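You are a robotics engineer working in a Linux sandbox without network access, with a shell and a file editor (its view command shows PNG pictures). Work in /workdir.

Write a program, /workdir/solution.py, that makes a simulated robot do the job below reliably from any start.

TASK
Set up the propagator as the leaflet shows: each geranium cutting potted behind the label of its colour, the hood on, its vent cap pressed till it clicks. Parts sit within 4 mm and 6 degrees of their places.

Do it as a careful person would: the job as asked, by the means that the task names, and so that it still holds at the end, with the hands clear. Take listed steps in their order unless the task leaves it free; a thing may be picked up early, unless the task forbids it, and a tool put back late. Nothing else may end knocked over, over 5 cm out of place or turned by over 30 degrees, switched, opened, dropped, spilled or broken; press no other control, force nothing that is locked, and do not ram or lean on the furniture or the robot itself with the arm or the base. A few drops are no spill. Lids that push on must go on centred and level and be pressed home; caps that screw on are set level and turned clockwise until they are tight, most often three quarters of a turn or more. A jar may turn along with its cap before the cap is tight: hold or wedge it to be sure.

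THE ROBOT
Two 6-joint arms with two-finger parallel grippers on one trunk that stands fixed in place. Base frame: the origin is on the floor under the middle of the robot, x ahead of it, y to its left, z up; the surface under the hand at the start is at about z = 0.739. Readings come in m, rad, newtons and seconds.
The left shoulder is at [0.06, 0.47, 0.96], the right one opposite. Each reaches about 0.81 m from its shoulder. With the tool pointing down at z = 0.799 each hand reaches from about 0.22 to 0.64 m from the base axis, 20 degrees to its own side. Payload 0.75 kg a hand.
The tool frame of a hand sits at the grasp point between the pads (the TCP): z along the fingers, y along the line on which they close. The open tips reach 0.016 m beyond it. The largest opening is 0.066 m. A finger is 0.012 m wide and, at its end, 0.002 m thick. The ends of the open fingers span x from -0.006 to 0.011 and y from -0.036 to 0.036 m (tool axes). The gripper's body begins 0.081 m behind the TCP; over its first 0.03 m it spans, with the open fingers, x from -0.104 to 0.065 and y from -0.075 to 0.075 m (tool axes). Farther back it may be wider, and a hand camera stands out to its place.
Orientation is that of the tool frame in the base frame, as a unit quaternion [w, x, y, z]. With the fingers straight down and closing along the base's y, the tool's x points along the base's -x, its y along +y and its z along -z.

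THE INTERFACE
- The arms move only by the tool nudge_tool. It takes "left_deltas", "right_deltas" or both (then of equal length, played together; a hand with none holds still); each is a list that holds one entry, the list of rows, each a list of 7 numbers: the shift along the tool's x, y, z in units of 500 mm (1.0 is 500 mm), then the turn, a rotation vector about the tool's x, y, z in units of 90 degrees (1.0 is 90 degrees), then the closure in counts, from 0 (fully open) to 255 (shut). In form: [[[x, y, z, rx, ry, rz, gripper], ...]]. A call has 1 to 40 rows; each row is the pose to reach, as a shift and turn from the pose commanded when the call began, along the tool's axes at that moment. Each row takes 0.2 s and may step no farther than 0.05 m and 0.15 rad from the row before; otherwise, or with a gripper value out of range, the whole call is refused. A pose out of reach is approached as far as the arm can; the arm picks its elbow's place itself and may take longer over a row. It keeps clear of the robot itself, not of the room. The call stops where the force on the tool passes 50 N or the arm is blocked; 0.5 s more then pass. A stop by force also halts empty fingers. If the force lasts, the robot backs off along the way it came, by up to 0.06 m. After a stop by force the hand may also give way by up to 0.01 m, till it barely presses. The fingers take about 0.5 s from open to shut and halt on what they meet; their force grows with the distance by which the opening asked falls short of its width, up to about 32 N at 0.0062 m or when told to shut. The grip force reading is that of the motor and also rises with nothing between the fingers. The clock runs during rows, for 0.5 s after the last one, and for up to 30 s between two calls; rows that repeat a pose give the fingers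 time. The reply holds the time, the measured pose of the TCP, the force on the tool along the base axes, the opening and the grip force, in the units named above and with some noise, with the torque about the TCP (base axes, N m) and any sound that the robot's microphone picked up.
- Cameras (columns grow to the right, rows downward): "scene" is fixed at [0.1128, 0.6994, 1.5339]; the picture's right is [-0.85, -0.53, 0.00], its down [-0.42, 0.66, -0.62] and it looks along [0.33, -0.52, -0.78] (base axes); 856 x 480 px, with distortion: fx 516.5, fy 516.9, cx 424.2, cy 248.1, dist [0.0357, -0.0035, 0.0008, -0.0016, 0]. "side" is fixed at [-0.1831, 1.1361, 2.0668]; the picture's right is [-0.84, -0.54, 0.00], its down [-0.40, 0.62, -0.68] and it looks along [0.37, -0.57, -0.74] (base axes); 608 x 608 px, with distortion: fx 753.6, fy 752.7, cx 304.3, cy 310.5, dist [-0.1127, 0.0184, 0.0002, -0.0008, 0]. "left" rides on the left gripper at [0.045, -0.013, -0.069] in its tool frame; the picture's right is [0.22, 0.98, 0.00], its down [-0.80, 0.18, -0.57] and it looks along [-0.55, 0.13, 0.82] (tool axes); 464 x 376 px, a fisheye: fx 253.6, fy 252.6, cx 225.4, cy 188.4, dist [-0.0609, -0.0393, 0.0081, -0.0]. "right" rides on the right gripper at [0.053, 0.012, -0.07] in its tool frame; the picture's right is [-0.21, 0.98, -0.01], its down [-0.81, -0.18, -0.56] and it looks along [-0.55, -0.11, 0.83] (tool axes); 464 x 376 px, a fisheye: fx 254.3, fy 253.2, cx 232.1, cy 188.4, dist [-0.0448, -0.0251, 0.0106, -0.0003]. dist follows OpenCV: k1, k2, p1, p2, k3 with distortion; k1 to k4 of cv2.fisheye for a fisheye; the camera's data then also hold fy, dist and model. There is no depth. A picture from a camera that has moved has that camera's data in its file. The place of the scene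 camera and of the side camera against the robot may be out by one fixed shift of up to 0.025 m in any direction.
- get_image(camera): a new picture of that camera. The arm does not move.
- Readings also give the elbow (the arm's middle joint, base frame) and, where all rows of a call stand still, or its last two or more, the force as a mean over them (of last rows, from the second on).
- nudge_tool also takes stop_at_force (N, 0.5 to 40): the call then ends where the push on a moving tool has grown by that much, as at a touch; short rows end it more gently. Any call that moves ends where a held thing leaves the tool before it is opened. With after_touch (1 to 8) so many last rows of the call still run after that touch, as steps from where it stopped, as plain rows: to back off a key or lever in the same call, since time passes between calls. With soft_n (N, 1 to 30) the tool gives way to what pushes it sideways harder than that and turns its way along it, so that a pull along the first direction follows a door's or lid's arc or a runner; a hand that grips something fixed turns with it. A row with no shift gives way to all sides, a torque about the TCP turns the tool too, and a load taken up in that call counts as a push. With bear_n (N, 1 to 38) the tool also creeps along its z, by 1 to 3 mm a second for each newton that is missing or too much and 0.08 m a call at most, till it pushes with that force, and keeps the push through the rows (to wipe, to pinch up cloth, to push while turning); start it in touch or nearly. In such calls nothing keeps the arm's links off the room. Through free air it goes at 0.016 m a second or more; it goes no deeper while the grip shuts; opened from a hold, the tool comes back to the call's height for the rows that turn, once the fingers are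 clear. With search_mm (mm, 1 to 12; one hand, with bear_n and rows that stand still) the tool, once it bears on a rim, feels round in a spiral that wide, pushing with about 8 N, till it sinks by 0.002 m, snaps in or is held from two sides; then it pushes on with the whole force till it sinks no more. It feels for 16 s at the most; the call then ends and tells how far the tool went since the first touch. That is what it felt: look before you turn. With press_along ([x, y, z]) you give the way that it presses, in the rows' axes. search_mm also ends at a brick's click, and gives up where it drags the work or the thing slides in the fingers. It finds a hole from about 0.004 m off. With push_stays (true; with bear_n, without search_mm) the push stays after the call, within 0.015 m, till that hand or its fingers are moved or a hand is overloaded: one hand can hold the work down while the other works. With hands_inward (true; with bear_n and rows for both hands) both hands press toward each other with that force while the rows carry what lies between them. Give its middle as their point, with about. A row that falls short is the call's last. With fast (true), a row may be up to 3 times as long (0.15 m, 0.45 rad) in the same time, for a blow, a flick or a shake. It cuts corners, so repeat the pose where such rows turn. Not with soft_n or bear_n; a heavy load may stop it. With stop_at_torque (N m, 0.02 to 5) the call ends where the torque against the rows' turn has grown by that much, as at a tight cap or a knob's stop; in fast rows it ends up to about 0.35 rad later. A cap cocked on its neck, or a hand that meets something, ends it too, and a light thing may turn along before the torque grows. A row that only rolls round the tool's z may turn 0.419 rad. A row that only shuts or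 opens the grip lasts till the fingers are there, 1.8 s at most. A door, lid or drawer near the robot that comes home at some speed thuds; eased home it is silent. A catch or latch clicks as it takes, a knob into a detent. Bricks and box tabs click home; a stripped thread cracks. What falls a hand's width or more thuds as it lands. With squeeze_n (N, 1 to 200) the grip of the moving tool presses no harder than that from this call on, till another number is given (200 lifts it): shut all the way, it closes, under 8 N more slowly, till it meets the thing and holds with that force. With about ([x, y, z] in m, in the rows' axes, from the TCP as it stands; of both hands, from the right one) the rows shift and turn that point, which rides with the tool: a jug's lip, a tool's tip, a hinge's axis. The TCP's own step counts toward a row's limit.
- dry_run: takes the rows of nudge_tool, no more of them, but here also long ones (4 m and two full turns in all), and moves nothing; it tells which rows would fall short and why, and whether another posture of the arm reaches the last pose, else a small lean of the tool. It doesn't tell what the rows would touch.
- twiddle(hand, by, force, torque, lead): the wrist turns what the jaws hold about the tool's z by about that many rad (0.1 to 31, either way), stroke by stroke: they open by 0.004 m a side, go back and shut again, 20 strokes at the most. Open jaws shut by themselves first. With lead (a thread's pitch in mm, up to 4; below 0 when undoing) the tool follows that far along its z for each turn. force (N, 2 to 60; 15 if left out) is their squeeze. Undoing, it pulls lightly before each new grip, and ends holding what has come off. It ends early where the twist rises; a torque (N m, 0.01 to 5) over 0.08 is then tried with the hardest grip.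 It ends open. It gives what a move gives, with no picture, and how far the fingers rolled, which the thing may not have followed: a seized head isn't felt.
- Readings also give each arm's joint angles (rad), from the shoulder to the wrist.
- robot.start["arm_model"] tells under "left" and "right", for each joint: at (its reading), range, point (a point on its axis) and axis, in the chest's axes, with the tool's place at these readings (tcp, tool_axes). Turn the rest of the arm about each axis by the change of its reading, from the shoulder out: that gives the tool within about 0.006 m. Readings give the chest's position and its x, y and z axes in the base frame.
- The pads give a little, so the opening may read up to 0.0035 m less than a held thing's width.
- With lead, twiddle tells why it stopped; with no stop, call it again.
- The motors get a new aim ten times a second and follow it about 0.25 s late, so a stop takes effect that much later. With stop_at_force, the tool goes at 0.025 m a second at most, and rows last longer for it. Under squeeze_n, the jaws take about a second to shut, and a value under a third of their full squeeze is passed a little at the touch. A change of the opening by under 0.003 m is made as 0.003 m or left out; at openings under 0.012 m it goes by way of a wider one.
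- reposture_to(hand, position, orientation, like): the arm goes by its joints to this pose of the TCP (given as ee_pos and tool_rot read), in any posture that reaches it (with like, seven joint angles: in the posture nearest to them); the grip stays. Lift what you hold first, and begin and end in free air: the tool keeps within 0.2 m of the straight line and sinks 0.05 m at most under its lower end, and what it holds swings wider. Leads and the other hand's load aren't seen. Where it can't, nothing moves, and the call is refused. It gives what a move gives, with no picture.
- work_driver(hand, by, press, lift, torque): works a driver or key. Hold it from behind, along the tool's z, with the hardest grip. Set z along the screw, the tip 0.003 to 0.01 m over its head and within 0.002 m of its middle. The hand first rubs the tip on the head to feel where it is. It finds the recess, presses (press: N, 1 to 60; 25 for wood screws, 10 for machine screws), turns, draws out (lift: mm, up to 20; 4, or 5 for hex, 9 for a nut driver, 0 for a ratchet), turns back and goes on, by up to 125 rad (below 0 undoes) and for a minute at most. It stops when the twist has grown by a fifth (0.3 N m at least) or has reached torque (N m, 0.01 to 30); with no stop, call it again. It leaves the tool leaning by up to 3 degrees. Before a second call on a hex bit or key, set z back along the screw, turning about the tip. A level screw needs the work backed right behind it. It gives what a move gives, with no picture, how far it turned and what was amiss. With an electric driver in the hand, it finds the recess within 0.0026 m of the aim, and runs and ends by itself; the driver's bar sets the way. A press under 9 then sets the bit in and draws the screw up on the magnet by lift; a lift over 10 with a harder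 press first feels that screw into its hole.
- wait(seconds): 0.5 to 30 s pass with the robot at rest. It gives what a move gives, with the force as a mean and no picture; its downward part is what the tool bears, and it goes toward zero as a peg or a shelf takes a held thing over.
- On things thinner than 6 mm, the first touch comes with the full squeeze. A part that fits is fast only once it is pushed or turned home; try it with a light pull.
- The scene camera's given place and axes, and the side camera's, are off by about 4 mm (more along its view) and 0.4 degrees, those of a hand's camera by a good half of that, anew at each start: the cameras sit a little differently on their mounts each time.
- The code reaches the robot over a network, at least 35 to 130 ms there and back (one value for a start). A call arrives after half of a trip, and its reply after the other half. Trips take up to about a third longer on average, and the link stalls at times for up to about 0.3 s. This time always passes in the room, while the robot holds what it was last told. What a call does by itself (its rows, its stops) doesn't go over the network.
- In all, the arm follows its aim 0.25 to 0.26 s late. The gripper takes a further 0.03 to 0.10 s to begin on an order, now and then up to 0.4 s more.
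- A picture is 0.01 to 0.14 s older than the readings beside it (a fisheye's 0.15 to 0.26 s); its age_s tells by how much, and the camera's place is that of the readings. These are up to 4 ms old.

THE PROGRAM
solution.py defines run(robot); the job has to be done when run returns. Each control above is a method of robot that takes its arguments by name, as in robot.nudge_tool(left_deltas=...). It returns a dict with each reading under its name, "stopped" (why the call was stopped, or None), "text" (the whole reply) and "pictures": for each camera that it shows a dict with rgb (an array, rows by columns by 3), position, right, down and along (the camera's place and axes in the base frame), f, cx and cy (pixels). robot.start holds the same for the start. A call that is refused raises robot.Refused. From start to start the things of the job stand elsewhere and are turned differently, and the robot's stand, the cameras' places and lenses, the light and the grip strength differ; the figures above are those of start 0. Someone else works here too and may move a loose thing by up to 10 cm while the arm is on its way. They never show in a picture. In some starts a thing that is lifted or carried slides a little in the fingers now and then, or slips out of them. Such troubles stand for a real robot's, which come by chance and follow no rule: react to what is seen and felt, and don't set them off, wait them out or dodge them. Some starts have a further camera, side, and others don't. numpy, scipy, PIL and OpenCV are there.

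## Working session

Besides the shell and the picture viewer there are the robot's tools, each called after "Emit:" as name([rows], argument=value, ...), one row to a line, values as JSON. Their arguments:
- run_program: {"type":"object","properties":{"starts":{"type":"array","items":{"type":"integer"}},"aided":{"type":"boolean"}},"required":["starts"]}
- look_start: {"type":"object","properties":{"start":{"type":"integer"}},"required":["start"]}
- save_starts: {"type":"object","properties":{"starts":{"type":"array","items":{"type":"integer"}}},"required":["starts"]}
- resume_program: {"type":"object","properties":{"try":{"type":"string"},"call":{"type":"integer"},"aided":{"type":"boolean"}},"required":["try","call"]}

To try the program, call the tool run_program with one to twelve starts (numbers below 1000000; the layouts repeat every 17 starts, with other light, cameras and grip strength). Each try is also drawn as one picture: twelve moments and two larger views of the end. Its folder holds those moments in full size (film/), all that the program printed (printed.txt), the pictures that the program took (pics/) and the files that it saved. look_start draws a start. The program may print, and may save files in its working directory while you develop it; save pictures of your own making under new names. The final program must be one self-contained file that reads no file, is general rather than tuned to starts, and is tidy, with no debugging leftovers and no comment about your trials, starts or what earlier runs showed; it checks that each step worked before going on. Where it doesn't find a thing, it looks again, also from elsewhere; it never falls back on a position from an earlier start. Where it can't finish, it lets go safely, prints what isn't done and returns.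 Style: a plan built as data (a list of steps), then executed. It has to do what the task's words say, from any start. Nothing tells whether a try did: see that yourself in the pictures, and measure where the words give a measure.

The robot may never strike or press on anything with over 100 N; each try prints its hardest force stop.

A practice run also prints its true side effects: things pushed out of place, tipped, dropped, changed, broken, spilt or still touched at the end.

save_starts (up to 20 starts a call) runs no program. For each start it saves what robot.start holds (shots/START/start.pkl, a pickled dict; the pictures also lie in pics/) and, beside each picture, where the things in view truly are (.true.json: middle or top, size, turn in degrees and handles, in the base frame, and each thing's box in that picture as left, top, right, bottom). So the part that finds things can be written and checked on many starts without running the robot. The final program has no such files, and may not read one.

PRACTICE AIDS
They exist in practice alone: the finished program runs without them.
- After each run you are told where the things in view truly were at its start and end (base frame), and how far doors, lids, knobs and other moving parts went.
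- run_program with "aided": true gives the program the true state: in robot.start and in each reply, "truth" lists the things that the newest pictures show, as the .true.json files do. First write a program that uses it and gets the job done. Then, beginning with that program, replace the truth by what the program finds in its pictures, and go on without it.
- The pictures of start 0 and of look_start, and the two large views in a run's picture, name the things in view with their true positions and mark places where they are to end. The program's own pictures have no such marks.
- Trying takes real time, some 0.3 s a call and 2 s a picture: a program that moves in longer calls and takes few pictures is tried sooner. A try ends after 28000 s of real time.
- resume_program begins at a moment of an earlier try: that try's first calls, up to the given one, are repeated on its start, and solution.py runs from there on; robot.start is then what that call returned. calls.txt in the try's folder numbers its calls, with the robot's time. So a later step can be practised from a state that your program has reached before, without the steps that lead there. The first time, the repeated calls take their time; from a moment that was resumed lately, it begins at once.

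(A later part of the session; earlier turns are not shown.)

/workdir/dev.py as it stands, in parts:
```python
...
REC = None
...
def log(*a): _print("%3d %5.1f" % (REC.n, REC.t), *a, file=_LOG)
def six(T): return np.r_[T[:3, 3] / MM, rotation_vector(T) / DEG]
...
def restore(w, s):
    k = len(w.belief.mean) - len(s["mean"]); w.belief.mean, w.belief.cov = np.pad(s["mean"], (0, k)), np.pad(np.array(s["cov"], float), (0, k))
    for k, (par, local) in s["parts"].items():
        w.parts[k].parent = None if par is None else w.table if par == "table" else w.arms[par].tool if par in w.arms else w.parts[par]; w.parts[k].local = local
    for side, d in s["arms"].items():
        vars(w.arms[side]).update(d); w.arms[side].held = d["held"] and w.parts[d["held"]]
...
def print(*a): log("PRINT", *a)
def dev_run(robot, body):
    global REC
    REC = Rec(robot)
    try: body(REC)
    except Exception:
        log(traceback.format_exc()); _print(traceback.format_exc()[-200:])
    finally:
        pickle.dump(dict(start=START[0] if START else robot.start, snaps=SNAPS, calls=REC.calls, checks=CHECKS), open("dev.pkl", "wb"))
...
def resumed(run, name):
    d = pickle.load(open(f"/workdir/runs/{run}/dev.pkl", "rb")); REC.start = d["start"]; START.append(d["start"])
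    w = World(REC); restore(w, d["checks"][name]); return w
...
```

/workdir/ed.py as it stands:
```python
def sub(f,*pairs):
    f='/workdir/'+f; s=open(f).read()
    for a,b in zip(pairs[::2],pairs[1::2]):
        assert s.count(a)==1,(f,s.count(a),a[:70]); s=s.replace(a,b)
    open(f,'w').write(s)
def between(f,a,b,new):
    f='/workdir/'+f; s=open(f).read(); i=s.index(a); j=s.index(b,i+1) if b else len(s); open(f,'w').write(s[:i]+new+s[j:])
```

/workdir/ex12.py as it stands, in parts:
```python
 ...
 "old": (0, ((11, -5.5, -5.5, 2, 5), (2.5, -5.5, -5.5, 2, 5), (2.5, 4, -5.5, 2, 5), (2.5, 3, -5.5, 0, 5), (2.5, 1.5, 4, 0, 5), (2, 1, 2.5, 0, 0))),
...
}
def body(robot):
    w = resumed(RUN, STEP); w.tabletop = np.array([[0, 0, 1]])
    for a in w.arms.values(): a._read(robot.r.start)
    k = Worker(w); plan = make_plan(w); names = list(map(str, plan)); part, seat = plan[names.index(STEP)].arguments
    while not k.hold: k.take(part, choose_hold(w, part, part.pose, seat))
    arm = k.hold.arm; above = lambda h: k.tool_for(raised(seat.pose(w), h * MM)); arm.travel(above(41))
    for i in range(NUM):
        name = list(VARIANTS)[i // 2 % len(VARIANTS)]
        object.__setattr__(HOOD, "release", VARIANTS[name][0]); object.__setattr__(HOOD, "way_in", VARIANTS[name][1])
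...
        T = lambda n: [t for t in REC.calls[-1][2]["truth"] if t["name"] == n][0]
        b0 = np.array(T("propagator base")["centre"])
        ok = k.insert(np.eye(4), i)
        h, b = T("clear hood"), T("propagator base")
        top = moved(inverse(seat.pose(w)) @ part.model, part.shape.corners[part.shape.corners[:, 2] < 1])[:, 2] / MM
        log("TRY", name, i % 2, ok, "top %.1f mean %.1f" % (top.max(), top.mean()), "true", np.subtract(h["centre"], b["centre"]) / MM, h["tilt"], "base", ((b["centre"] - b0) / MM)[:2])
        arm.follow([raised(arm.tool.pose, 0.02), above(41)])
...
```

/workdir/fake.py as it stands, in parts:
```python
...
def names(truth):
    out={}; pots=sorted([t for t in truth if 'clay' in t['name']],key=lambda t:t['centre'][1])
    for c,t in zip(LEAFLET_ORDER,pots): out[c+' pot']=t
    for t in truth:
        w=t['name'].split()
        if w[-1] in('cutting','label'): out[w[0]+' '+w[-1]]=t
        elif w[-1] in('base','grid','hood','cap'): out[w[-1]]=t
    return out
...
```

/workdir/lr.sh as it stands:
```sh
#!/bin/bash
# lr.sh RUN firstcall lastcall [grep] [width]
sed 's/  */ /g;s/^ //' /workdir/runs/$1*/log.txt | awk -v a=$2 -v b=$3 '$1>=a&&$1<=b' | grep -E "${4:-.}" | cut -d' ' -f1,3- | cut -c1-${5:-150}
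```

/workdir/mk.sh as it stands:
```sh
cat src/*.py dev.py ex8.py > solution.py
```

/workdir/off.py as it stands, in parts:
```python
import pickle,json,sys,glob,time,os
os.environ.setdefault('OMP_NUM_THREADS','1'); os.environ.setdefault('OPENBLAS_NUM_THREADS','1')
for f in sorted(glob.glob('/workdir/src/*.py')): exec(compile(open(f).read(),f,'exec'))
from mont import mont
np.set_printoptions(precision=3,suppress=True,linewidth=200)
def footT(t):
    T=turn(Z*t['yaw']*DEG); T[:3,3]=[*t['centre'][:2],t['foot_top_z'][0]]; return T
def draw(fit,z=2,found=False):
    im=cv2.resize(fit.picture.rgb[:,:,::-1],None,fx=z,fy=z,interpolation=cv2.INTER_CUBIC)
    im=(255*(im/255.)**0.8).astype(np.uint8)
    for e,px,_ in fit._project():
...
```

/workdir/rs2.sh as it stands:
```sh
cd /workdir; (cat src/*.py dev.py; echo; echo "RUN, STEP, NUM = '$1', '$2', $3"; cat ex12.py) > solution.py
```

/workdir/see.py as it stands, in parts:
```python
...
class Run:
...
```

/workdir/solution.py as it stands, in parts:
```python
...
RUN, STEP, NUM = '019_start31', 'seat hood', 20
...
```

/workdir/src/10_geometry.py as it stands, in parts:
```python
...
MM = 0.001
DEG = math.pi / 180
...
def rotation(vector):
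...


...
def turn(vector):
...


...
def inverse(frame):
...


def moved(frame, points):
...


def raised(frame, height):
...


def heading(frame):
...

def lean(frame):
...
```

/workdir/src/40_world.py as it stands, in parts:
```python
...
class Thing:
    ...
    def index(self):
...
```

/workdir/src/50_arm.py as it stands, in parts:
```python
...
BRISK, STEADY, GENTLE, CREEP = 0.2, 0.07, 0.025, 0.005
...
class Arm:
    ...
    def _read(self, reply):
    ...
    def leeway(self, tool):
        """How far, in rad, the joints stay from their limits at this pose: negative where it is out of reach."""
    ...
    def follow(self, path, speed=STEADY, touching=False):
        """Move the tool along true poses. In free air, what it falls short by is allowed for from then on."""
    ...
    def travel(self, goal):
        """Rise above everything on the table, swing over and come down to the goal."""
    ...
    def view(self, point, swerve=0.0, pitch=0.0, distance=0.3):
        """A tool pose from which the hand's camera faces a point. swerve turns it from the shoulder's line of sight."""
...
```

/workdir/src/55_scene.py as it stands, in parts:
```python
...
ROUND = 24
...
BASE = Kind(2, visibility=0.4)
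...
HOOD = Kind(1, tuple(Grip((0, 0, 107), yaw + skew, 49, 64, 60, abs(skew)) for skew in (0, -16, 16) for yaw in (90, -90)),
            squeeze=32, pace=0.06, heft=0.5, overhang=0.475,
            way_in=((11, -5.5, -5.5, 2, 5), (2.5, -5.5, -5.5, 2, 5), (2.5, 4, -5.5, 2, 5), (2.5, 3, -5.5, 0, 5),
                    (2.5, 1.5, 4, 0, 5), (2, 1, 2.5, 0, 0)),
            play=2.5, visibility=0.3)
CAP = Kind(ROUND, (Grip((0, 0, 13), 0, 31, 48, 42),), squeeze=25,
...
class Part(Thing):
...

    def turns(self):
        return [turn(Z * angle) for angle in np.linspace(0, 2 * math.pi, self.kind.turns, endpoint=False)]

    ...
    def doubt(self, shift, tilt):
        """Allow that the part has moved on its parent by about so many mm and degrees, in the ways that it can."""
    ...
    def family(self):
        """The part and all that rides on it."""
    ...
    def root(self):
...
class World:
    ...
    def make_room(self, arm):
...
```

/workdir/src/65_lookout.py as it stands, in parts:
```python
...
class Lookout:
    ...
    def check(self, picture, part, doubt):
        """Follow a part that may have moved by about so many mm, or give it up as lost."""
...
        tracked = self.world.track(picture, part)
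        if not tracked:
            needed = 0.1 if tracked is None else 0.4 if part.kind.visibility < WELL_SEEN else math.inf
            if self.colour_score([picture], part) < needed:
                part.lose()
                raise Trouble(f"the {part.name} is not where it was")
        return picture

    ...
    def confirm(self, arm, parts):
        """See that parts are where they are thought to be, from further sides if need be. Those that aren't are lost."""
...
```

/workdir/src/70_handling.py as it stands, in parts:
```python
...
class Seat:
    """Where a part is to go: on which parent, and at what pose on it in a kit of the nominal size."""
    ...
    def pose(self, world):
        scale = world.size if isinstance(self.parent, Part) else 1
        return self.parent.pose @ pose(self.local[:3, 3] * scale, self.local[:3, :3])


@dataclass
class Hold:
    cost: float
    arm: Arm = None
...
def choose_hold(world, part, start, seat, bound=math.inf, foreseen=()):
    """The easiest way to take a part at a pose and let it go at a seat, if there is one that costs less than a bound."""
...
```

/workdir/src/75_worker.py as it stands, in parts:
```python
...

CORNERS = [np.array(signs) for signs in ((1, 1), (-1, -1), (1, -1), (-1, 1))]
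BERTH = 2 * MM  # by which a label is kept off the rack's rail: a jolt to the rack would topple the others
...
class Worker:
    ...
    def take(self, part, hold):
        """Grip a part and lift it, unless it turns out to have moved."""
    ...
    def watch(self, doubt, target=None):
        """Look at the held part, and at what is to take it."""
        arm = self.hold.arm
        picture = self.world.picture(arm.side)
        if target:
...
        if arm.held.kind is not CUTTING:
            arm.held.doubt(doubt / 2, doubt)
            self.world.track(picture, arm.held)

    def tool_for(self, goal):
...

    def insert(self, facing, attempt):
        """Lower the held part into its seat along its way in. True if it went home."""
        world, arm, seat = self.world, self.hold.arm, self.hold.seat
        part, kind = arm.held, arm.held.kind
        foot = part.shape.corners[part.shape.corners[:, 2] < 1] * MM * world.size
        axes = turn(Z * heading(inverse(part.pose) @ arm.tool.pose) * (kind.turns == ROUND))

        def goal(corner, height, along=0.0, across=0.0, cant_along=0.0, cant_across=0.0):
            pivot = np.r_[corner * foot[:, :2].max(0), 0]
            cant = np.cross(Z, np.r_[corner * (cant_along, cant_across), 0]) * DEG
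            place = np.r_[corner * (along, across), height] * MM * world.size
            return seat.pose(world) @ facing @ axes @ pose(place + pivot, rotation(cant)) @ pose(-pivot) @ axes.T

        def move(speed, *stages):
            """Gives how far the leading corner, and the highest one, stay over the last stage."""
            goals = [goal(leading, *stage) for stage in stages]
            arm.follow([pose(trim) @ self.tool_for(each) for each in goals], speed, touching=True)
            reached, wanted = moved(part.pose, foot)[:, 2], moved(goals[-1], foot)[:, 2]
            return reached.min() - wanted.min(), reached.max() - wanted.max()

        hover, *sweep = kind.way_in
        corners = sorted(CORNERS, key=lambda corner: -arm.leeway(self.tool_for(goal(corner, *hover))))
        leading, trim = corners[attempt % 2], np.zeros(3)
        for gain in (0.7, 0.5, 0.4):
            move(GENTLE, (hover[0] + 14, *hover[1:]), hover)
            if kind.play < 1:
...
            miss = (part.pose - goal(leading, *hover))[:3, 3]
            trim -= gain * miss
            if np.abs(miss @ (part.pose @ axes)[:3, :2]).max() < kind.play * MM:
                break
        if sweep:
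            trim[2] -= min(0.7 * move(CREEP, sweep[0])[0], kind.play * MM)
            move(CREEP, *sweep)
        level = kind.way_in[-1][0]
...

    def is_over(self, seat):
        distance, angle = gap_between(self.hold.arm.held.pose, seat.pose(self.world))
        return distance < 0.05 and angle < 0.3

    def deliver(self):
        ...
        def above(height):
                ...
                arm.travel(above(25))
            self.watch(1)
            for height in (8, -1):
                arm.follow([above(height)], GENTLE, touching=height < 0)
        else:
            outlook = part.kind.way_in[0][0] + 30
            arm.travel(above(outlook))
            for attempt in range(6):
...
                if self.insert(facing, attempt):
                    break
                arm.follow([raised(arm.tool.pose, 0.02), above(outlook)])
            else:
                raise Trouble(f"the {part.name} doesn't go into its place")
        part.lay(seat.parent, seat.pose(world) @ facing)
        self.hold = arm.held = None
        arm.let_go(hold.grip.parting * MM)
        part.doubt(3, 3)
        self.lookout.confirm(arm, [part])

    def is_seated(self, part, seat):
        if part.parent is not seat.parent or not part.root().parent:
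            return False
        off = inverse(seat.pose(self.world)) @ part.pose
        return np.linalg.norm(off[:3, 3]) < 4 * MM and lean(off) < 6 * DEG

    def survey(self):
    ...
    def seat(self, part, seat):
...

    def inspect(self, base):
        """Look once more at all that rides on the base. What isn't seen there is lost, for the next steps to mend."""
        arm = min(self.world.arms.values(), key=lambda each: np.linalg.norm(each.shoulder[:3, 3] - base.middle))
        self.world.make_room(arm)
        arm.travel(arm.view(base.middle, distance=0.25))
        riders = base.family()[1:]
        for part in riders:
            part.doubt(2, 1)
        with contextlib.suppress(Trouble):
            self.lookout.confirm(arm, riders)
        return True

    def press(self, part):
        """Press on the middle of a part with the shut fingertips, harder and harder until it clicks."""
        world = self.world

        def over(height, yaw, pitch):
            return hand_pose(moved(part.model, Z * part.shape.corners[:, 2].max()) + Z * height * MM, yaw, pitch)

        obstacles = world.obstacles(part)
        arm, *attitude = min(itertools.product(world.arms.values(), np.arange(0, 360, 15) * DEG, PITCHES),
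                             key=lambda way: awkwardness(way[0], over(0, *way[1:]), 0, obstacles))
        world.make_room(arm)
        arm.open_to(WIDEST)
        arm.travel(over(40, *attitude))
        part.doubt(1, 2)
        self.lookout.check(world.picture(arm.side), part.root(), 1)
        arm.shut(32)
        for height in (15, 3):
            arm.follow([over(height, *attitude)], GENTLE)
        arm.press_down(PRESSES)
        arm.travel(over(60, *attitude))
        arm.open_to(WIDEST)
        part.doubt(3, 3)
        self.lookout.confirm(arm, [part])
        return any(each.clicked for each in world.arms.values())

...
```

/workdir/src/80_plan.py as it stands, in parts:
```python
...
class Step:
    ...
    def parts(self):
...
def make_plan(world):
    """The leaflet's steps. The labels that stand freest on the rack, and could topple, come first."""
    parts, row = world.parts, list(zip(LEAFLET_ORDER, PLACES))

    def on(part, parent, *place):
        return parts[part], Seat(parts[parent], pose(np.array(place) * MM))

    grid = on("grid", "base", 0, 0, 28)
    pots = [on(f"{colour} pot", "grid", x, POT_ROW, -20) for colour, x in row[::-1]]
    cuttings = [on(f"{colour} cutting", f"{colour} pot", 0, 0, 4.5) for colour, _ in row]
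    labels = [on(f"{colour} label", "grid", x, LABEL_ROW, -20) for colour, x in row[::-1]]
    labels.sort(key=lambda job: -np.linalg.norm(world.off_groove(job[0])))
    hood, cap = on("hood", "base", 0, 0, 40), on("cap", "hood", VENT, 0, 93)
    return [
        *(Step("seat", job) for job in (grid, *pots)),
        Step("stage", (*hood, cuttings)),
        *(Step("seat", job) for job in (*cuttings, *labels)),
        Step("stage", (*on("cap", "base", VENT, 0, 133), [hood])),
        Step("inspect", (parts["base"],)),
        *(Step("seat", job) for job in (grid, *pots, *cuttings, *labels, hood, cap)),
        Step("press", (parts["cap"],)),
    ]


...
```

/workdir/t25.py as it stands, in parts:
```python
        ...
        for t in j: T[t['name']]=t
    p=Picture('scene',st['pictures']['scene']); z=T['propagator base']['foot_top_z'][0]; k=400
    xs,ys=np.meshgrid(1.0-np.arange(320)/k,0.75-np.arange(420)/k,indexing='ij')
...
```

```bash
cd /workdir && python - <<'E'
from ed import *
sub('src/75_worker.py','''        heights = np.linspace(level, kind.release, math.ceil((level - kind.release) / 10) + 1)[1:]
        return all(move(GENTLE, (height,))[1] < (4.5 - min(0, height)) * MM for height in heights)
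''','''        heights = np.linspace(level, kind.release, int(abs(level - kind.release) / 10) + 2)[1:]
        return all(move(GENTLE, (height,))[1] < 4.5 * MM for height in heights)
''','''            self.lookout.check(picture, target.root(), 2 * doubt)
''','''            self.lookout.check(picture, target.root(), doubt)
''','''                self.watch(1.5, seat.parent)
''','''                self.watch(2.5 if attempt else 1.5, seat.parent)
''','''self.watch(0.1, seat.parent)''','''self.watch(0.15, seat.parent)''')
sub('src/65_lookout.py','''        part.doubt(doubt, doubt / 2)
''','''        part.doubt(doubt, doubt / (5 if part.kind is BASE else 2))
''')
between('ex12.py',' "new"','}',''' "wig": (0, ((11, -6, -6, 2, 5), (2.5, -6, -6, 2, 5), (2.5, 5, -6, 2, 5), (2.5, 4, -6, 0, 5), (2.5, 3, 5, 0, 5), (2, 3, 4), (-0.5, 3, 4), (-0.5, -2, -2))),
''')
sub('ex12.py','k.watch(1.5, seat.parent)','k.watch(2.5 if i else 1.5, seat.parent)')
E
sh rs2.sh 019_start31 "seat hood" 20
```

```text
(no output)
```

Emit:
resume_program(try="019_start31", call=409, aided=true)

```text
start 31: the program ran to its end; ended at 1183 s after 184 calls; force stops 0; side effects: cut hood is still touched; picture: runs/027_start31/film.png
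truly, at the start (base frame, m): propagator base middle [0.539, 0.075, 0.765], turned -95.0 degrees; pot grid middle [0.385, 0.098, 0.746], turned -97.0 degrees; clay pot middle [0.366, 0.317, 0.767], turned -80.0 degrees; red geranium cutting middle [0.498, -0.181, 0.791], turned -86.0 degrees; red plant label middle [0.621, 0.424, 0.777], turned -121.0 degrees; clay pot middle [0.422, 0.484, 0.767], turned -57.0 degrees; white geranium cutting middle [0.329, -0.115, 0.791], turned -112.0 degrees; white plant label middle [0.608, 0.365, 0.777], turned 74.0 degrees; clay pot middle [0.495, 0.292, 0.767], turned -91.0 degrees; pink geranium cutting middle [0.449, -0.115, 0.791], turned -119.0 degrees; pink plant label middle [0.559, 0.303, 0.777], turned -95.0 degrees; clay pot middle [0.517, 0.365, 0.767], turned -97.0 degrees; purple geranium cutting middle [0.379, -0.169, 0.791], turned -97.0 degrees; purple plant label middle [0.595, 0.337, 0.777], turned 77.0 degrees; clear hood middle [0.708, 0.061, 0.798], turned -100.0 degrees; vent cap middle [0.556, -0.212, 0.751], turned -136.0 degrees
truly, at the end (base frame, m): propagator base middle [0.535, 0.075, 0.765], turned -96.0 degrees; pot grid middle [0.535, 0.075, 0.773], turned -96.0 degrees; clay pot middle [0.557, 0.173, 0.775], turned 78.0 degrees; red geranium cutting middle [0.556, 0.172, 0.803], turned -84.0 degrees; red plant label middle [0.51, 0.177, 0.78], turned 84.0 degrees; clay pot middle [0.543, 0.041, 0.775], turned -61.0 degrees; white geranium cutting middle [0.548, 0.109, 0.803], turned -43.0 degrees; white plant label middle [0.503, 0.112, 0.78], turned -96.0 degrees; clay pot middle [0.535, -0.026, 0.775], turned 173.0 degrees; pink geranium cutting middle [0.542, 0.039, 0.803], turned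 161.0 degrees; pink plant label middle [0.496, 0.046, 0.78], turned -96.0 degrees; clay pot middle [0.55, 0.107, 0.775], turned -103.0 degrees; purple geranium cutting middle [0.533, -0.026, 0.803], turned 171.0 degrees; purple plant label middle [0.488, -0.021, 0.78], turned -96.0 degrees; clear hood middle [0.541, 0.073, 0.876], turned -95.0 degrees; vent cap middle [0.556, -0.212, 0.751], turned -136.0 degrees
```

```bash
cd /workdir && sh lr.sh 027 1 999 "TRY|TEXT|Error" | sort -k3,3 -s
```

```text
23 TRY old 0 False top 7.7 mean 7.3 true [-6. 3. 79.] 2 base [0. 0.]
32 TRY old 1 True top 1.7 mean 0.6 true [-1. 2. 73.] 1 base [-2. 0.]
57 TRY old 0 True top 0.6 mean 0.0 true [ 0. 1. 73.] 1 base [0. 0.]
65 TRY old 1 True top 1.3 mean 0.7 true [ 1. 1. 73.] 1 base [0. 0.]
90 TRY old 0 True top 1.2 mean 0.5 true [ 0. 1. 73.] 0 base [0. 0.]
99 TRY old 1 True top 2.3 mean 1.9 true [ 2. 1. 74.] 1 base [-1. 1.]
125 TRY old 0 True top 0.9 mean 0.4 true [ 1. 1. 73.] 0 base [ 0. -1.]
133 TRY old 1 True top -0.4 mean -0.5 true [ 1. 1. 72.] 0 base [0. 0.]
158 TRY old 0 True top 1.1 mean 1.0 true [ 1. -1. 73.] 1 base [0. 0.]
166 TRY old 1 False top 7.4 mean 6.4 true [ 6. -1. 78.] 1 base [0. 1.]
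40 TRY wig 0 True top 0.8 mean -0.2 true [-2. 2. 73.] 1 base [0. 0.]
48 TRY wig 1 True top 2.7 mean 1.4 true [ 0. 1. 74.] 1 base [0. 1.]
73 TRY wig 0 False top 4.9 mean 4.3 true [ 3. 1. 77.] 3 base [ 0. -3.]
81 TRY wig 1 True top 0.7 mean 0.3 true [ 2. 0. 73.] 0 base [0. 1.]
108 TRY wig 0 True top 2.5 mean 1.7 true [ 2. 0. 74.] 1 base [0. 0.]
117 TRY wig 1 True top 4.2 mean 2.2 true [ 2. -1. 74.] 1 base [0. 0.]
141 TRY wig 0 False top 5.8 mean 4.1 true [ 2. 2. 77.] 2 base [ 0. -2.]
150 TRY wig 1 True top 2.0 mean 0.6 true [ 2. -1. 74.] 1 base [1. 2.]
174 TRY wig 0 False top 7.1 mean 5.6 true [ 9. 0. 78.] 2 base [ 0. -1.]
183 TRY wig 1 False top 7.2 mean 6.4 true [ 8. -1. 78.] 1 base [0. 1.]
```

```bash
cd /workdir; cat > ex12.py <<'E'
def insert(self, leading, stages, gainz):
    world, arm, seat = self.world, self.hold.arm, self.hold.seat
    part, kind = arm.held, arm.held.kind
    foot = part.shape.corners[part.shape.corners[:, 2] < 1] * MM * world.size
    pivot = np.r_[leading * foot[:, :2].max(0), 0]
    def goal(height, along=0.0, across=0.0, cant_along=0.0, cant_across=0.0):
        cant = np.cross(Z, np.r_[leading * (cant_along, cant_across), 0]) * DEG
        place = np.r_[leading * (along, across), height] * MM * world.size
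        return seat.pose(world) @ pose(place + pivot, rotation(cant)) @ pose(-pivot)
    trim, out = np.zeros(3), []
    def move(speed, *stages):
        goals = [goal(*s) for s in stages]
        arm.follow([pose(trim) @ self.tool_for(each) for each in goals], speed, touching=True)
        c = (moved(inverse(seat.pose(world)) @ part.pose, pivot) - pivot) / MM * np.r_[leading, 1]
        out.append("%.0f,%.0f,%.0f/%.0f" % (*c, (T("clear hood")["foot_top_z"][0] - T("propagator base")["foot_top_z"][0]) / MM - 40 * world.size))
        return moved(part.pose, pivot) - moved(goals[-1], pivot)
    hover, *sweep = stages
    for gain in (0.7, 0.5, 0.4):
        miss = move(GENTLE, (hover[0] + 14, *hover[1:]), hover); trim -= gain * miss
        if abs(miss).max() < 2.5 * MM: break
    out[:] = out[-1:]
    for s in sweep: trim[2] -= min(gainz * move(CREEP, s)[2], 2.5 * MM)
    move(GENTLE, (0,))
    return " ".join(out)
T = lambda n: [t for t in REC.calls[-1][2]["truth"] if t["name"] == n][0]
def body(robot):
    w = resumed(RUN, STEP); w.tabletop = np.array([[0, 0, 1]])
    for a in w.arms.values(): a._read(robot.r.start)
    k = Worker(w); plan = make_plan(w); names = list(map(str, plan)); part, seat = plan[names.index(STEP)].arguments
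    while not k.hold: k.take(part, choose_hold(w, part, part.pose, seat))
    arm = k.hold.arm; above = lambda h: k.tool_for(raised(seat.pose(w), h * MM)); arm.travel(above(41))
    for i in range(NUM):
        k.watch(2.5 if i else 1.5, seat.parent)
        b0 = np.array(T("propagator base")["centre"]); c = CORNERS[i % 4]; d = seat.pose(w)[:2, :2] @ c
        out = insert(k, c, HOOD.way_in, 0.7)
        h, b = T("clear hood"), T("propagator base")
        log("TRY", "FN"[int(d[0] < 0)] + "LR"[int(d[1] < 0)], out, "true", np.subtract(h["centre"], b["centre"]) / MM, h["tilt"], "base", ((b["centre"] - b0) / MM)[:2])
        arm.follow([raised(arm.tool.pose, 0.02), above(41)])
def run(robot): dev_run(robot, body)
E
sh rs2.sh 019_start31 "seat hood" 20
```

```text
(no output)
```

Emit:
resume_program(try="019_start31", call=409, aided=true)

```text
start 31: the program ran to its end; ended at 1270 s after 223 calls; force stops 0; side effects: cut hood is still touched; picture: runs/028_start31/film.png
truly, at the start (base frame, m): propagator base middle [0.539, 0.075, 0.765], turned -95.0 degrees; pot grid middle [0.385, 0.098, 0.746], turned -97.0 degrees; clay pot middle [0.366, 0.317, 0.767], turned -80.0 degrees; red geranium cutting middle [0.498, -0.181, 0.791], turned -86.0 degrees; red plant label middle [0.621, 0.424, 0.777], turned -121.0 degrees; clay pot middle [0.422, 0.484, 0.767], turned -57.0 degrees; white geranium cutting middle [0.329, -0.115, 0.791], turned -112.0 degrees; white plant label middle [0.608, 0.365, 0.777], turned 74.0 degrees; clay pot middle [0.495, 0.292, 0.767], turned -91.0 degrees; pink geranium cutting middle [0.449, -0.115, 0.791], turned -119.0 degrees; pink plant label middle [0.559, 0.303, 0.777], turned -95.0 degrees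; clay pot middle [0.517, 0.365, 0.767], turned -97.0 degrees; purple geranium cutting middle [0.379, -0.169, 0.791], turned -97.0 degrees; purple plant label middle [0.595, 0.337, 0.777], turned 77.0 degrees; clear hood middle [0.708, 0.061, 0.798], turned -100.0 degrees; vent cap middle [0.556, -0.212, 0.751], turned -136.0 degrees
truly, at the end (base frame, m): propagator base middle [0.54, 0.074, 0.765], turned -95.0 degrees; pot grid middle [0.539, 0.075, 0.773], turned -95.0 degrees; clay pot middle [0.558, 0.172, 0.775], turned 70.0 degrees; red geranium cutting middle [0.556, 0.171, 0.803], turned -92.0 degrees; red plant label middle [0.511, 0.176, 0.78], turned 85.0 degrees; clay pot middle [0.547, 0.042, 0.775], turned -52.0 degrees; white geranium cutting middle [0.551, 0.108, 0.803], turned -50.0 degrees; white plant label middle [0.505, 0.111, 0.78], turned -95.0 degrees; clay pot middle [0.542, -0.026, 0.775], turned 171.0 degrees; pink geranium cutting middle [0.547, 0.04, 0.803], turned 169.0 degrees; pink plant label middle [0.499, 0.045, 0.78], turned -95.0 degrees; clay pot middle [0.552, 0.105, 0.775], turned -110.0 degrees; purple geranium cutting middle [0.539, -0.027, 0.803], turned 168.0 degrees; purple plant label middle [0.495, -0.022, 0.78], turned -95.0 degrees; clear hood middle [0.54, 0.074, 0.878], turned -95.0 degrees; vent cap middle [0.556, -0.212, 0.751], turned -136.0 degrees
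```

```bash
cd /workdir && sh lr.sh 028 1 999 "TRY|TEXT|Error" 170 | sort -k3,3 -s
```

```text
59 TRY FL -6,-4,13/12 -5,-5,3/3 -1,-6,3/2 -0,-6,1/-0 -3,1,1/-0 -3,3,2/-0 -2,1,1/-0 true [ 1. -1. 73.] 1 base [0. 0.]
100 TRY FL -4,-5,13/11 -7,-6,3/1 -1,-5,2/1 -1,-6,1/-0 -1,2,1/-0 -1,2,2/-0 -2,1,2/-0 true [ 2. 0. 74.] 2 base [0. 0.]
137 TRY FL -5,-5,13/12 -7,-3,3/3 -2,-3,4/4 -2,-6,1/-0 -2,2,1/-0 -2,4,2/-0 -3,2,1/-0 true [ 2. 0. 75.] 3 base [0. 0.]
179 TRY FL -6,-5,11/11 -8,-5,2/2 -2,-7,1/2 -2,-9,-0/-0 -2,-0,1/1 -3,1,5/2 -3,-0,1/-0 true [ 1. 1. 74.] 2 base [0. 0.]
222 TRY FL -6,-5,12/10 -6,-5,1/-0 -1,-6,2/2 -1,-7,1/-0 -0,2,1/-0 -3,3,6/5 -2,2,1/-0 true [ 1. 0. 74.] 1 base [0. 0.]
28 TRY FR -5,-5,12/12 -6,-4,4/4 3,-7,0/1 3,-4,5/5 0,2,-1/-0 3,3,7/2 3,1,5/-0 true [-3. -1. 74.] 2 base [0. 0.]
69 TRY FR -5,-4,13/10 -3,-6,3/-0 2,-4,3/-0 3,-4,2/-0 4,0,3/-0 4,3,5/-0 3,1,3/-0 true [ 1. -1. 73.] 1 base [ 1. -1.]
109 TRY FR -6,-6,12/9 -6,-6,2/-0 -1,-3,2/-3 -1,-1,3/-2 -1,5,5/-4 2,7,9/-4 2,9,10/-4 true [ 3. 2. 80.] 7 base [0. 0.]
148 TRY FR -4,-4,13/8 -5,-6,1/-4 -1,-3,1/-4 -1,-2,4/-1 1,4,7/-0 3,6,8/-0 4,4,7/-0 true [ 2. 0. 75.] 3 base [0. 0.]
190 TRY FR -5,-6,11/8 -5,-6,2/-1 -2,-4,0/-4 -1,-2,4/-2 1,4,6/-4 2,6,10/-4 2,6,11/-3 true [ 2. 2. 79.] 6 base [0. 0.]
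38 TRY NL -6,-8,12/13 -7,-5,2/3 -0,-4,1/3 -1,-2,1/3 0,4,5/4 1,4,2/-0 0,2,1/-0 true [ 0. 1. 74.] 1 base [0. 0.]
79 TRY NL -4,-5,10/11 -6,-6,2/3 -1,-5,2/3 -1,-3,2/2 -0,2,4/4 0,3,2/1 -0,-0,1/-0 true [ 2. 1. 74.] 1 base [0. 0.]
119 TRY NL -6,-6,10/17 -6,-6,2/9 3,-6,4/10 3,-4,2/-0 2,1,5/2 2,2,4/-0 -0,-2,4/-0 true [ 1. 2. 77.] 2 base [1. 0.]
157 TRY NL -8,-6,12/19 -6,-7,5/11 3,-7,2/8 3,-6,2/3 2,1,4/5 3,-1,4/-0 1,-4,4/-0 true [ 3. 3. 77.] 2 base [0. 0.]
202 TRY NL -7,-4,7/4 -5,-6,3/1 -4,-5,3/1 -5,-4,3/1 -5,2,5/3 -2,-2,9/-0 -3,-6,8/-0 true [-2. 0. 76.] 4 base [0. 0.]
48 TRY NR -4,-5,11/12 -5,-6,3/3 2,-3,-0/-0 3,-6,3/4 0,3,2/2 1,4,1/-0 0,2,0/-0 true [ 1. 0. 72.] 0 base [0. 0.]
90 TRY NR -4,-6,14/13 -5,-5,2/2 1,-4,-0/-0 2,-6,3/3 1,2,4/3 1,3,0/-0 1,2,1/-0 true [ 0. 1. 73.] 0 base [0. 0.]
128 TRY NR -5,-4,12/13 -6,-5,2/2 2,-6,1/1 2,-7,2/3 1,1,6/7 -2,1,1/-0 -1,-1,3/-0 true [ 1. 2. 77.] 2 base [0. 0.]
168 TRY NR -7,-7,12/12 -5,-5,2/3 4,-4,1/2 4,-8,6/6 6,2,7/7 5,0,7/1 5,-4,7/-0 true [ 1. 0. 76.] 4 base [0. 0.]
212 TRY NR -5,-6,13/16 -7,-7,3/6 1,-6,0/4 3,-8,5/1 1,-0,5/-0 -2,-1,3/4 -2,-2,1/4 true [ 3. 0. 78.] 2 base [0. 0.]
```

```bash
cd /workdir; cat > t29.py <<'E'
from see import *
for d in sorted(sum((glob.glob(f'runs/{a}*') for a in sys.argv[1:]),[])):
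    try: r=Run(d[5:]); w=r.w; restore(w,r.d['checks']['seat cap'])
    except Exception as e: continue
    o=[]
    for n,z in (('hood',40),('grid',28)):
        p=w.parts[n]; s=Seat(w.parts['base'],pose(Z*z*MM)).pose(w); c=p.shape.corners[p.shape.corners[:,2]<1]; h=moved(inverse(s)@p.model,c)[:,2]/MM
        o+= [n,six(inverse(s)@p.pose).round(1),'%.1f %.1f'%(h.min(),h.max())]
    print(d[5:],*o)
E
python t29.py 015 016 017 019 024 | sed 's/  */ /g'
```

```text
015_start21 hood [ 0.6 -1.1 0.2 -0.2 -0.1 0.5] -0.1 0.5 grid [-0.8 -0.3 0.6 0.2 0.1 0.1] 0.1 1.1
015_start29 hood [ 0.7 -0.5 -0.4 -0.2 -0.1 0.8] -0.9 0.0 grid [-1.1 -0.1 0.2 0.1 -0.1 -0.1] -0.1 0.5
015_start34 hood [-1.1 -0.6 -0.2 -0.2 0. 0. ] -0.4 0.0 grid [ 0. -0.3 0.7 -0.1 -0.1 0. ] 0.5 1.0
016_start22 hood [-0.2 -0.6 -0. 0.1 -0.1 0.2] -0.3 0.2 grid [ 0.3 0.2 0.8 -0. 0.1 0.2] 0.5 1.1
017_start18 hood [-0. 1. 0.4 0. -0.2 0.4] -0.1 0.9 grid [-0.7 -0.3 1.2 0. -0.1 -0.1] 0.8 1.5
017_start19 hood [-0.4 -0.4 -0.6 -0.2 -0.1 0.9] -0.9 -0.2 grid [-0. -0.5 0.4 0.1 -0.3 -0.5] -0.4 1.1
017_start20 hood [-1.5 -1.7 -0.9 -0. -0.1 0.1] -1.1 -0.7 grid [-0.1 -0.6 0.5 0.1 -0.1 -0.1] 0.1 0.8
017_start24 hood [ 0.6 -0.6 -0.7 -0.1 0. 0.2] -0.8 -0.6 grid [-0.4 -0.5 0.9 0.1 -0.1 -0.2] 0.6 1.1
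017_start25 hood [ 1. -0.4 -0.1 0. -0. 0.3] -0.1 -0.0 grid [-1. -0.6 0.9 0.3 -0. -0. ] 0.5 1.2
017_start30 hood [-0.7 0.4 0.3 -0. -0.2 0.1] -0.2 0.8 grid [ 0.1 -0.5 0.5 0. -0.2 0.1] 0.1 1.0
017_start31 hood [-0. -1.1 -0.1 0.1 -0.1 -0.3] -0.5 0.3 grid [-0.3 -0.8 0.6 0.2 -0.1 -0.2] 0.2 1.0
019_start23 hood [ 1.2 0.2 -1.3 -0.4 0.3 -0.1] -2.4 -0.1 grid [ 0.5 -0.1 0.4 -0. -0.2 0.1] -0.2 1.0
019_start26 hood [ 1.5 -0.6 -0.1 -0.3 0. 0.5] -0.4 0.2 grid [-0.2 -0. 0.2 0.1 0. -0.1] 0.0 0.3
019_start28 hood [ 0.8 -0.4 -1.7 -0.1 0.4 0.5] -2.7 -0.8 grid [-0.8 -0.2 0.6 0.1 0.2 0.2] 0.2 1.0
019_start30 hood [-0.6 -1.1 -0.3 -0.4 -0.2 0.8] -1.3 0.8 grid [-0.6 0.4 0.6 -0. -0.2 -0.2] 0.1 1.1
019_start31 hood [ 0. 3.2 -1.1 3. -0.4 -0.5] -5.0 2.8 grid [ 0.1 -0.4 0.4 0.2 -0.1 -0.3] -0.1 1.0
019_start33 hood [-0.1 0.2 -1.3 -0. 0.1 0.2] -1.6 -0.9 grid [0.1 0.2 0.7 0.1 0.1 0.1] 0.4 0.9
024_start27 hood [-0.8 -0.3 0.3 -0.2 -0. 0.8] 0.0 0.6 grid [-0.6 -0.8 1.2 0.4 0.1 0.2] 0.7 1.6
024_start41 hood [ 0. -0.6 -0. -0.4 -0. 0.7] -0.4 0.4 grid [ 0.2 -0.2 1. -0. -0. 0.1] 0.9 1.1
024_start52 hood [-0.4 -1.1 0.4 -0.5 -0.3 0.8] -0.8 1.6 grid [ 0.1 0.1 0.5 -0.2 0. 0.1] 0.3 0.8
```

```bash
cd /workdir && grep -n "def is_upright" -A3 src/*.py && python - <<'E'
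from ed import *
between('src/75_worker.py','    def insert(','    def is_over','''    def insert(self, facing, attempt):
        """Lower the held part into its seat along its way in. True if it went home."""
        world, arm, seat = self.world, self.hold.arm, self.hold.seat
        part, kind = arm.held, arm.held.kind
        axes = turn(Z * heading(inverse(part.pose) @ arm.tool.pose) * (kind.turns == ROUND))
        extent = np.r_[part.foot()[:, :2].max(0), 0]

        def goal(corner, height, along=0.0, across=0.0, cant_along=0.0, cant_across=0.0):
            cant = rotation(np.cross(Z, corner * (cant_along, cant_across, 0)) * DEG)
            place = corner * (along, across, height) * MM * world.size
            return seat.pose(world) @ facing @ axes @ pose(place + corner * extent, cant) @ pose(-corner * extent) @ axes.T

        def move(speed, *stages):
            """Gives by how much the leading corner misses the last stage."""
            goals = [goal(leading, *stage) for stage in stages]
            arm.follow([pose(trim) @ self.tool_for(each) for each in goals], speed, touching=True)
            return moved((part.pose - goals[-1]) @ axes, leading * extent)

        hover, *sweep = kind.way_in
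        corners = sorted(CORNERS, key=lambda corner: -arm.leeway(self.tool_for(goal(corner, *hover))))
        leading, trim = corners[attempt % 2], np.zeros(3)
        for gain in (0.7, 0.5, 0.4):
            move(GENTLE, (hover[0] + 14, *hover[1:]), hover)
            if kind.play < 1:
                self.watch(0.15, seat.parent)
            miss = moved((part.pose - goal(leading, *hover)) @ axes, leading * extent)
            trim -= gain * miss
            if np.abs(miss @ (part.pose @ axes)[:3, :2]).max() < kind.play * MM:
                break
        deepest = trim[2] - kind.play * MM
        for stage in sweep:
            trim[2] = max(deepest, trim[2] - 0.7 * move(CREEP, stage)[2])
        level = kind.way_in[-1][0]
        for height in np.linspace(level, kind.release, math.ceil((level - kind.release) / 10) + 1)[1:]:
            move(GENTLE, (height,))
            if seat.height_of(part) > (height * world.size + 4.5) * MM:
                return False
        return True

''')
sub('src/75_worker.py','''        def move(speed, *stages):
            """Gives by how much the leading corner misses the last stage."""
            goals = [goal(leading, *stage) for stage in stages]
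            arm.follow([pose(trim) @ self.tool_for(each) for each in goals], speed, touching=True)
            return moved((part.pose - goals[-1]) @ axes, leading * extent)
''','''        def move(speed, *stages):
            arm.follow([pose(trim) @ self.tool_for(goal(leading, *stage)) for stage in stages], speed, touching=True)

        def miss(stage):
            return moved((part.pose - goal(leading, *stage)) @ axes, leading * extent)
''','''            miss = moved((part.pose - goal(leading, *hover)) @ axes, leading * extent)
            trim -= gain * miss
            if np.abs(miss @ (''','''            trim -= gain * miss(hover)
            if np.abs(miss(hover) @ (''','''            trim[2] = max(deepest, trim[2] - 0.7 * move(CREEP, stage)[2])
''','''            move(CREEP, stage)
            trim[2] = max(deepest, trim[2] - 0.7 * miss(stage)[2])
''','CORNERS = [np.array(signs) for signs in ((1, 1), (-1, -1), (1, -1), (-1, 1))]','CORNERS = np.array([(1, 1, 1), (-1, -1, 1), (1, -1, 1), (-1, 1, 1)])',
'''                if self.insert(facing, attempt):
                    break
''','''                if self.insert(facing, attempt):
                    break
                if part.kind is HOOD and attempt == 2:  # it works loose in the fingers, and can rest on the lip meanwhile
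                    break
''','''        return np.linalg.norm(off[:3, 3]) < 4 * MM and lean(off) < 6 * DEG
''','''        return max(math.hypot(*off[:2, 3]), seat.height_of(part)) < 4 * MM and lean(off) < 6 * DEG
''')
between('src/75_worker.py','    def inspect(','    def press(','''    def inspect(self, part):
        """Look once more at a part and all that rides on it. What isn't seen there is lost, for the next steps to mend."""
        arm = min(self.world.arms.values(), key=lambda each: np.linalg.norm(each.shoulder[:3, 3] - part.middle))
        self.world.make_room(arm)
        arm.travel(arm.view(part.middle, distance=0.25))
        for each in part.family():
            each.doubt(2, 1)
        with contextlib.suppress(Trouble):
            self.lookout.confirm(arm, part.family())
        return True

''')
sub('src/70_handling.py','''        return self.parent.pose @ pose(self.local[:3, 3] * scale, self.local[:3, :3])
''','''        return self.parent.pose @ pose(self.local[:3, 3] * scale, self.local[:3, :3])

    def height_of(self, part):
        """How far the highest point of a part's foot is above the seat."""
        return moved(inverse(self.pose(part.world)) @ part.pose, part.foot())[:, 2].max()
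''')
sub('src/55_scene.py','''    def turns(self):
''','''    def foot(self):
        return self.shape.corners[self.shape.corners[:, 2] < 1] * MM * self.world.size

    def turns(self):
''','''            way_in=((11, -5.5, -5.5, 2, 5), (2.5, -5.5, -5.5, 2, 5), (2.5, 4, -5.5, 2, 5), (2.5, 3, -5.5, 0, 5),
                    (2.5, 1.5, 4, 0, 5), (2, 1, 2.5, 0, 0)),
            play=2.5,''','''            way_in=((11, -6, -6, 2, 5), (3, -6, -6, 2, 5), (3, 5.5, -6, 2, 5), (2.5, 4, -6, 0, 5),
                    (2, 2, 4.5, 0, 5), (1.5, 1, 3)),
            play=3,''')
sub('src/80_plan.py','''        Step("inspect", (parts["base"],)),
        *(Step("seat", job) for job in (grid, *pots, *cuttings, *labels, hood, cap)),
''','''        Step("inspect", (parts["grid"],)),
        *(Step("seat", job) for job in (grid, *pots, *cuttings, *labels, hood)),
        Step("inspect", (parts["hood"],)),
        *(Step("seat", job) for job in (hood, cap)),
''')
E
sh mk.sh && python -c "import solution" && rm -f log.txt
```

```text
src/10_geometry.py:68:def is_upright(frame):
src/10_geometry.py-69-    return lean(frame) < 0.3
src/10_geometry.py-70-
src/10_geometry.py-71-
```

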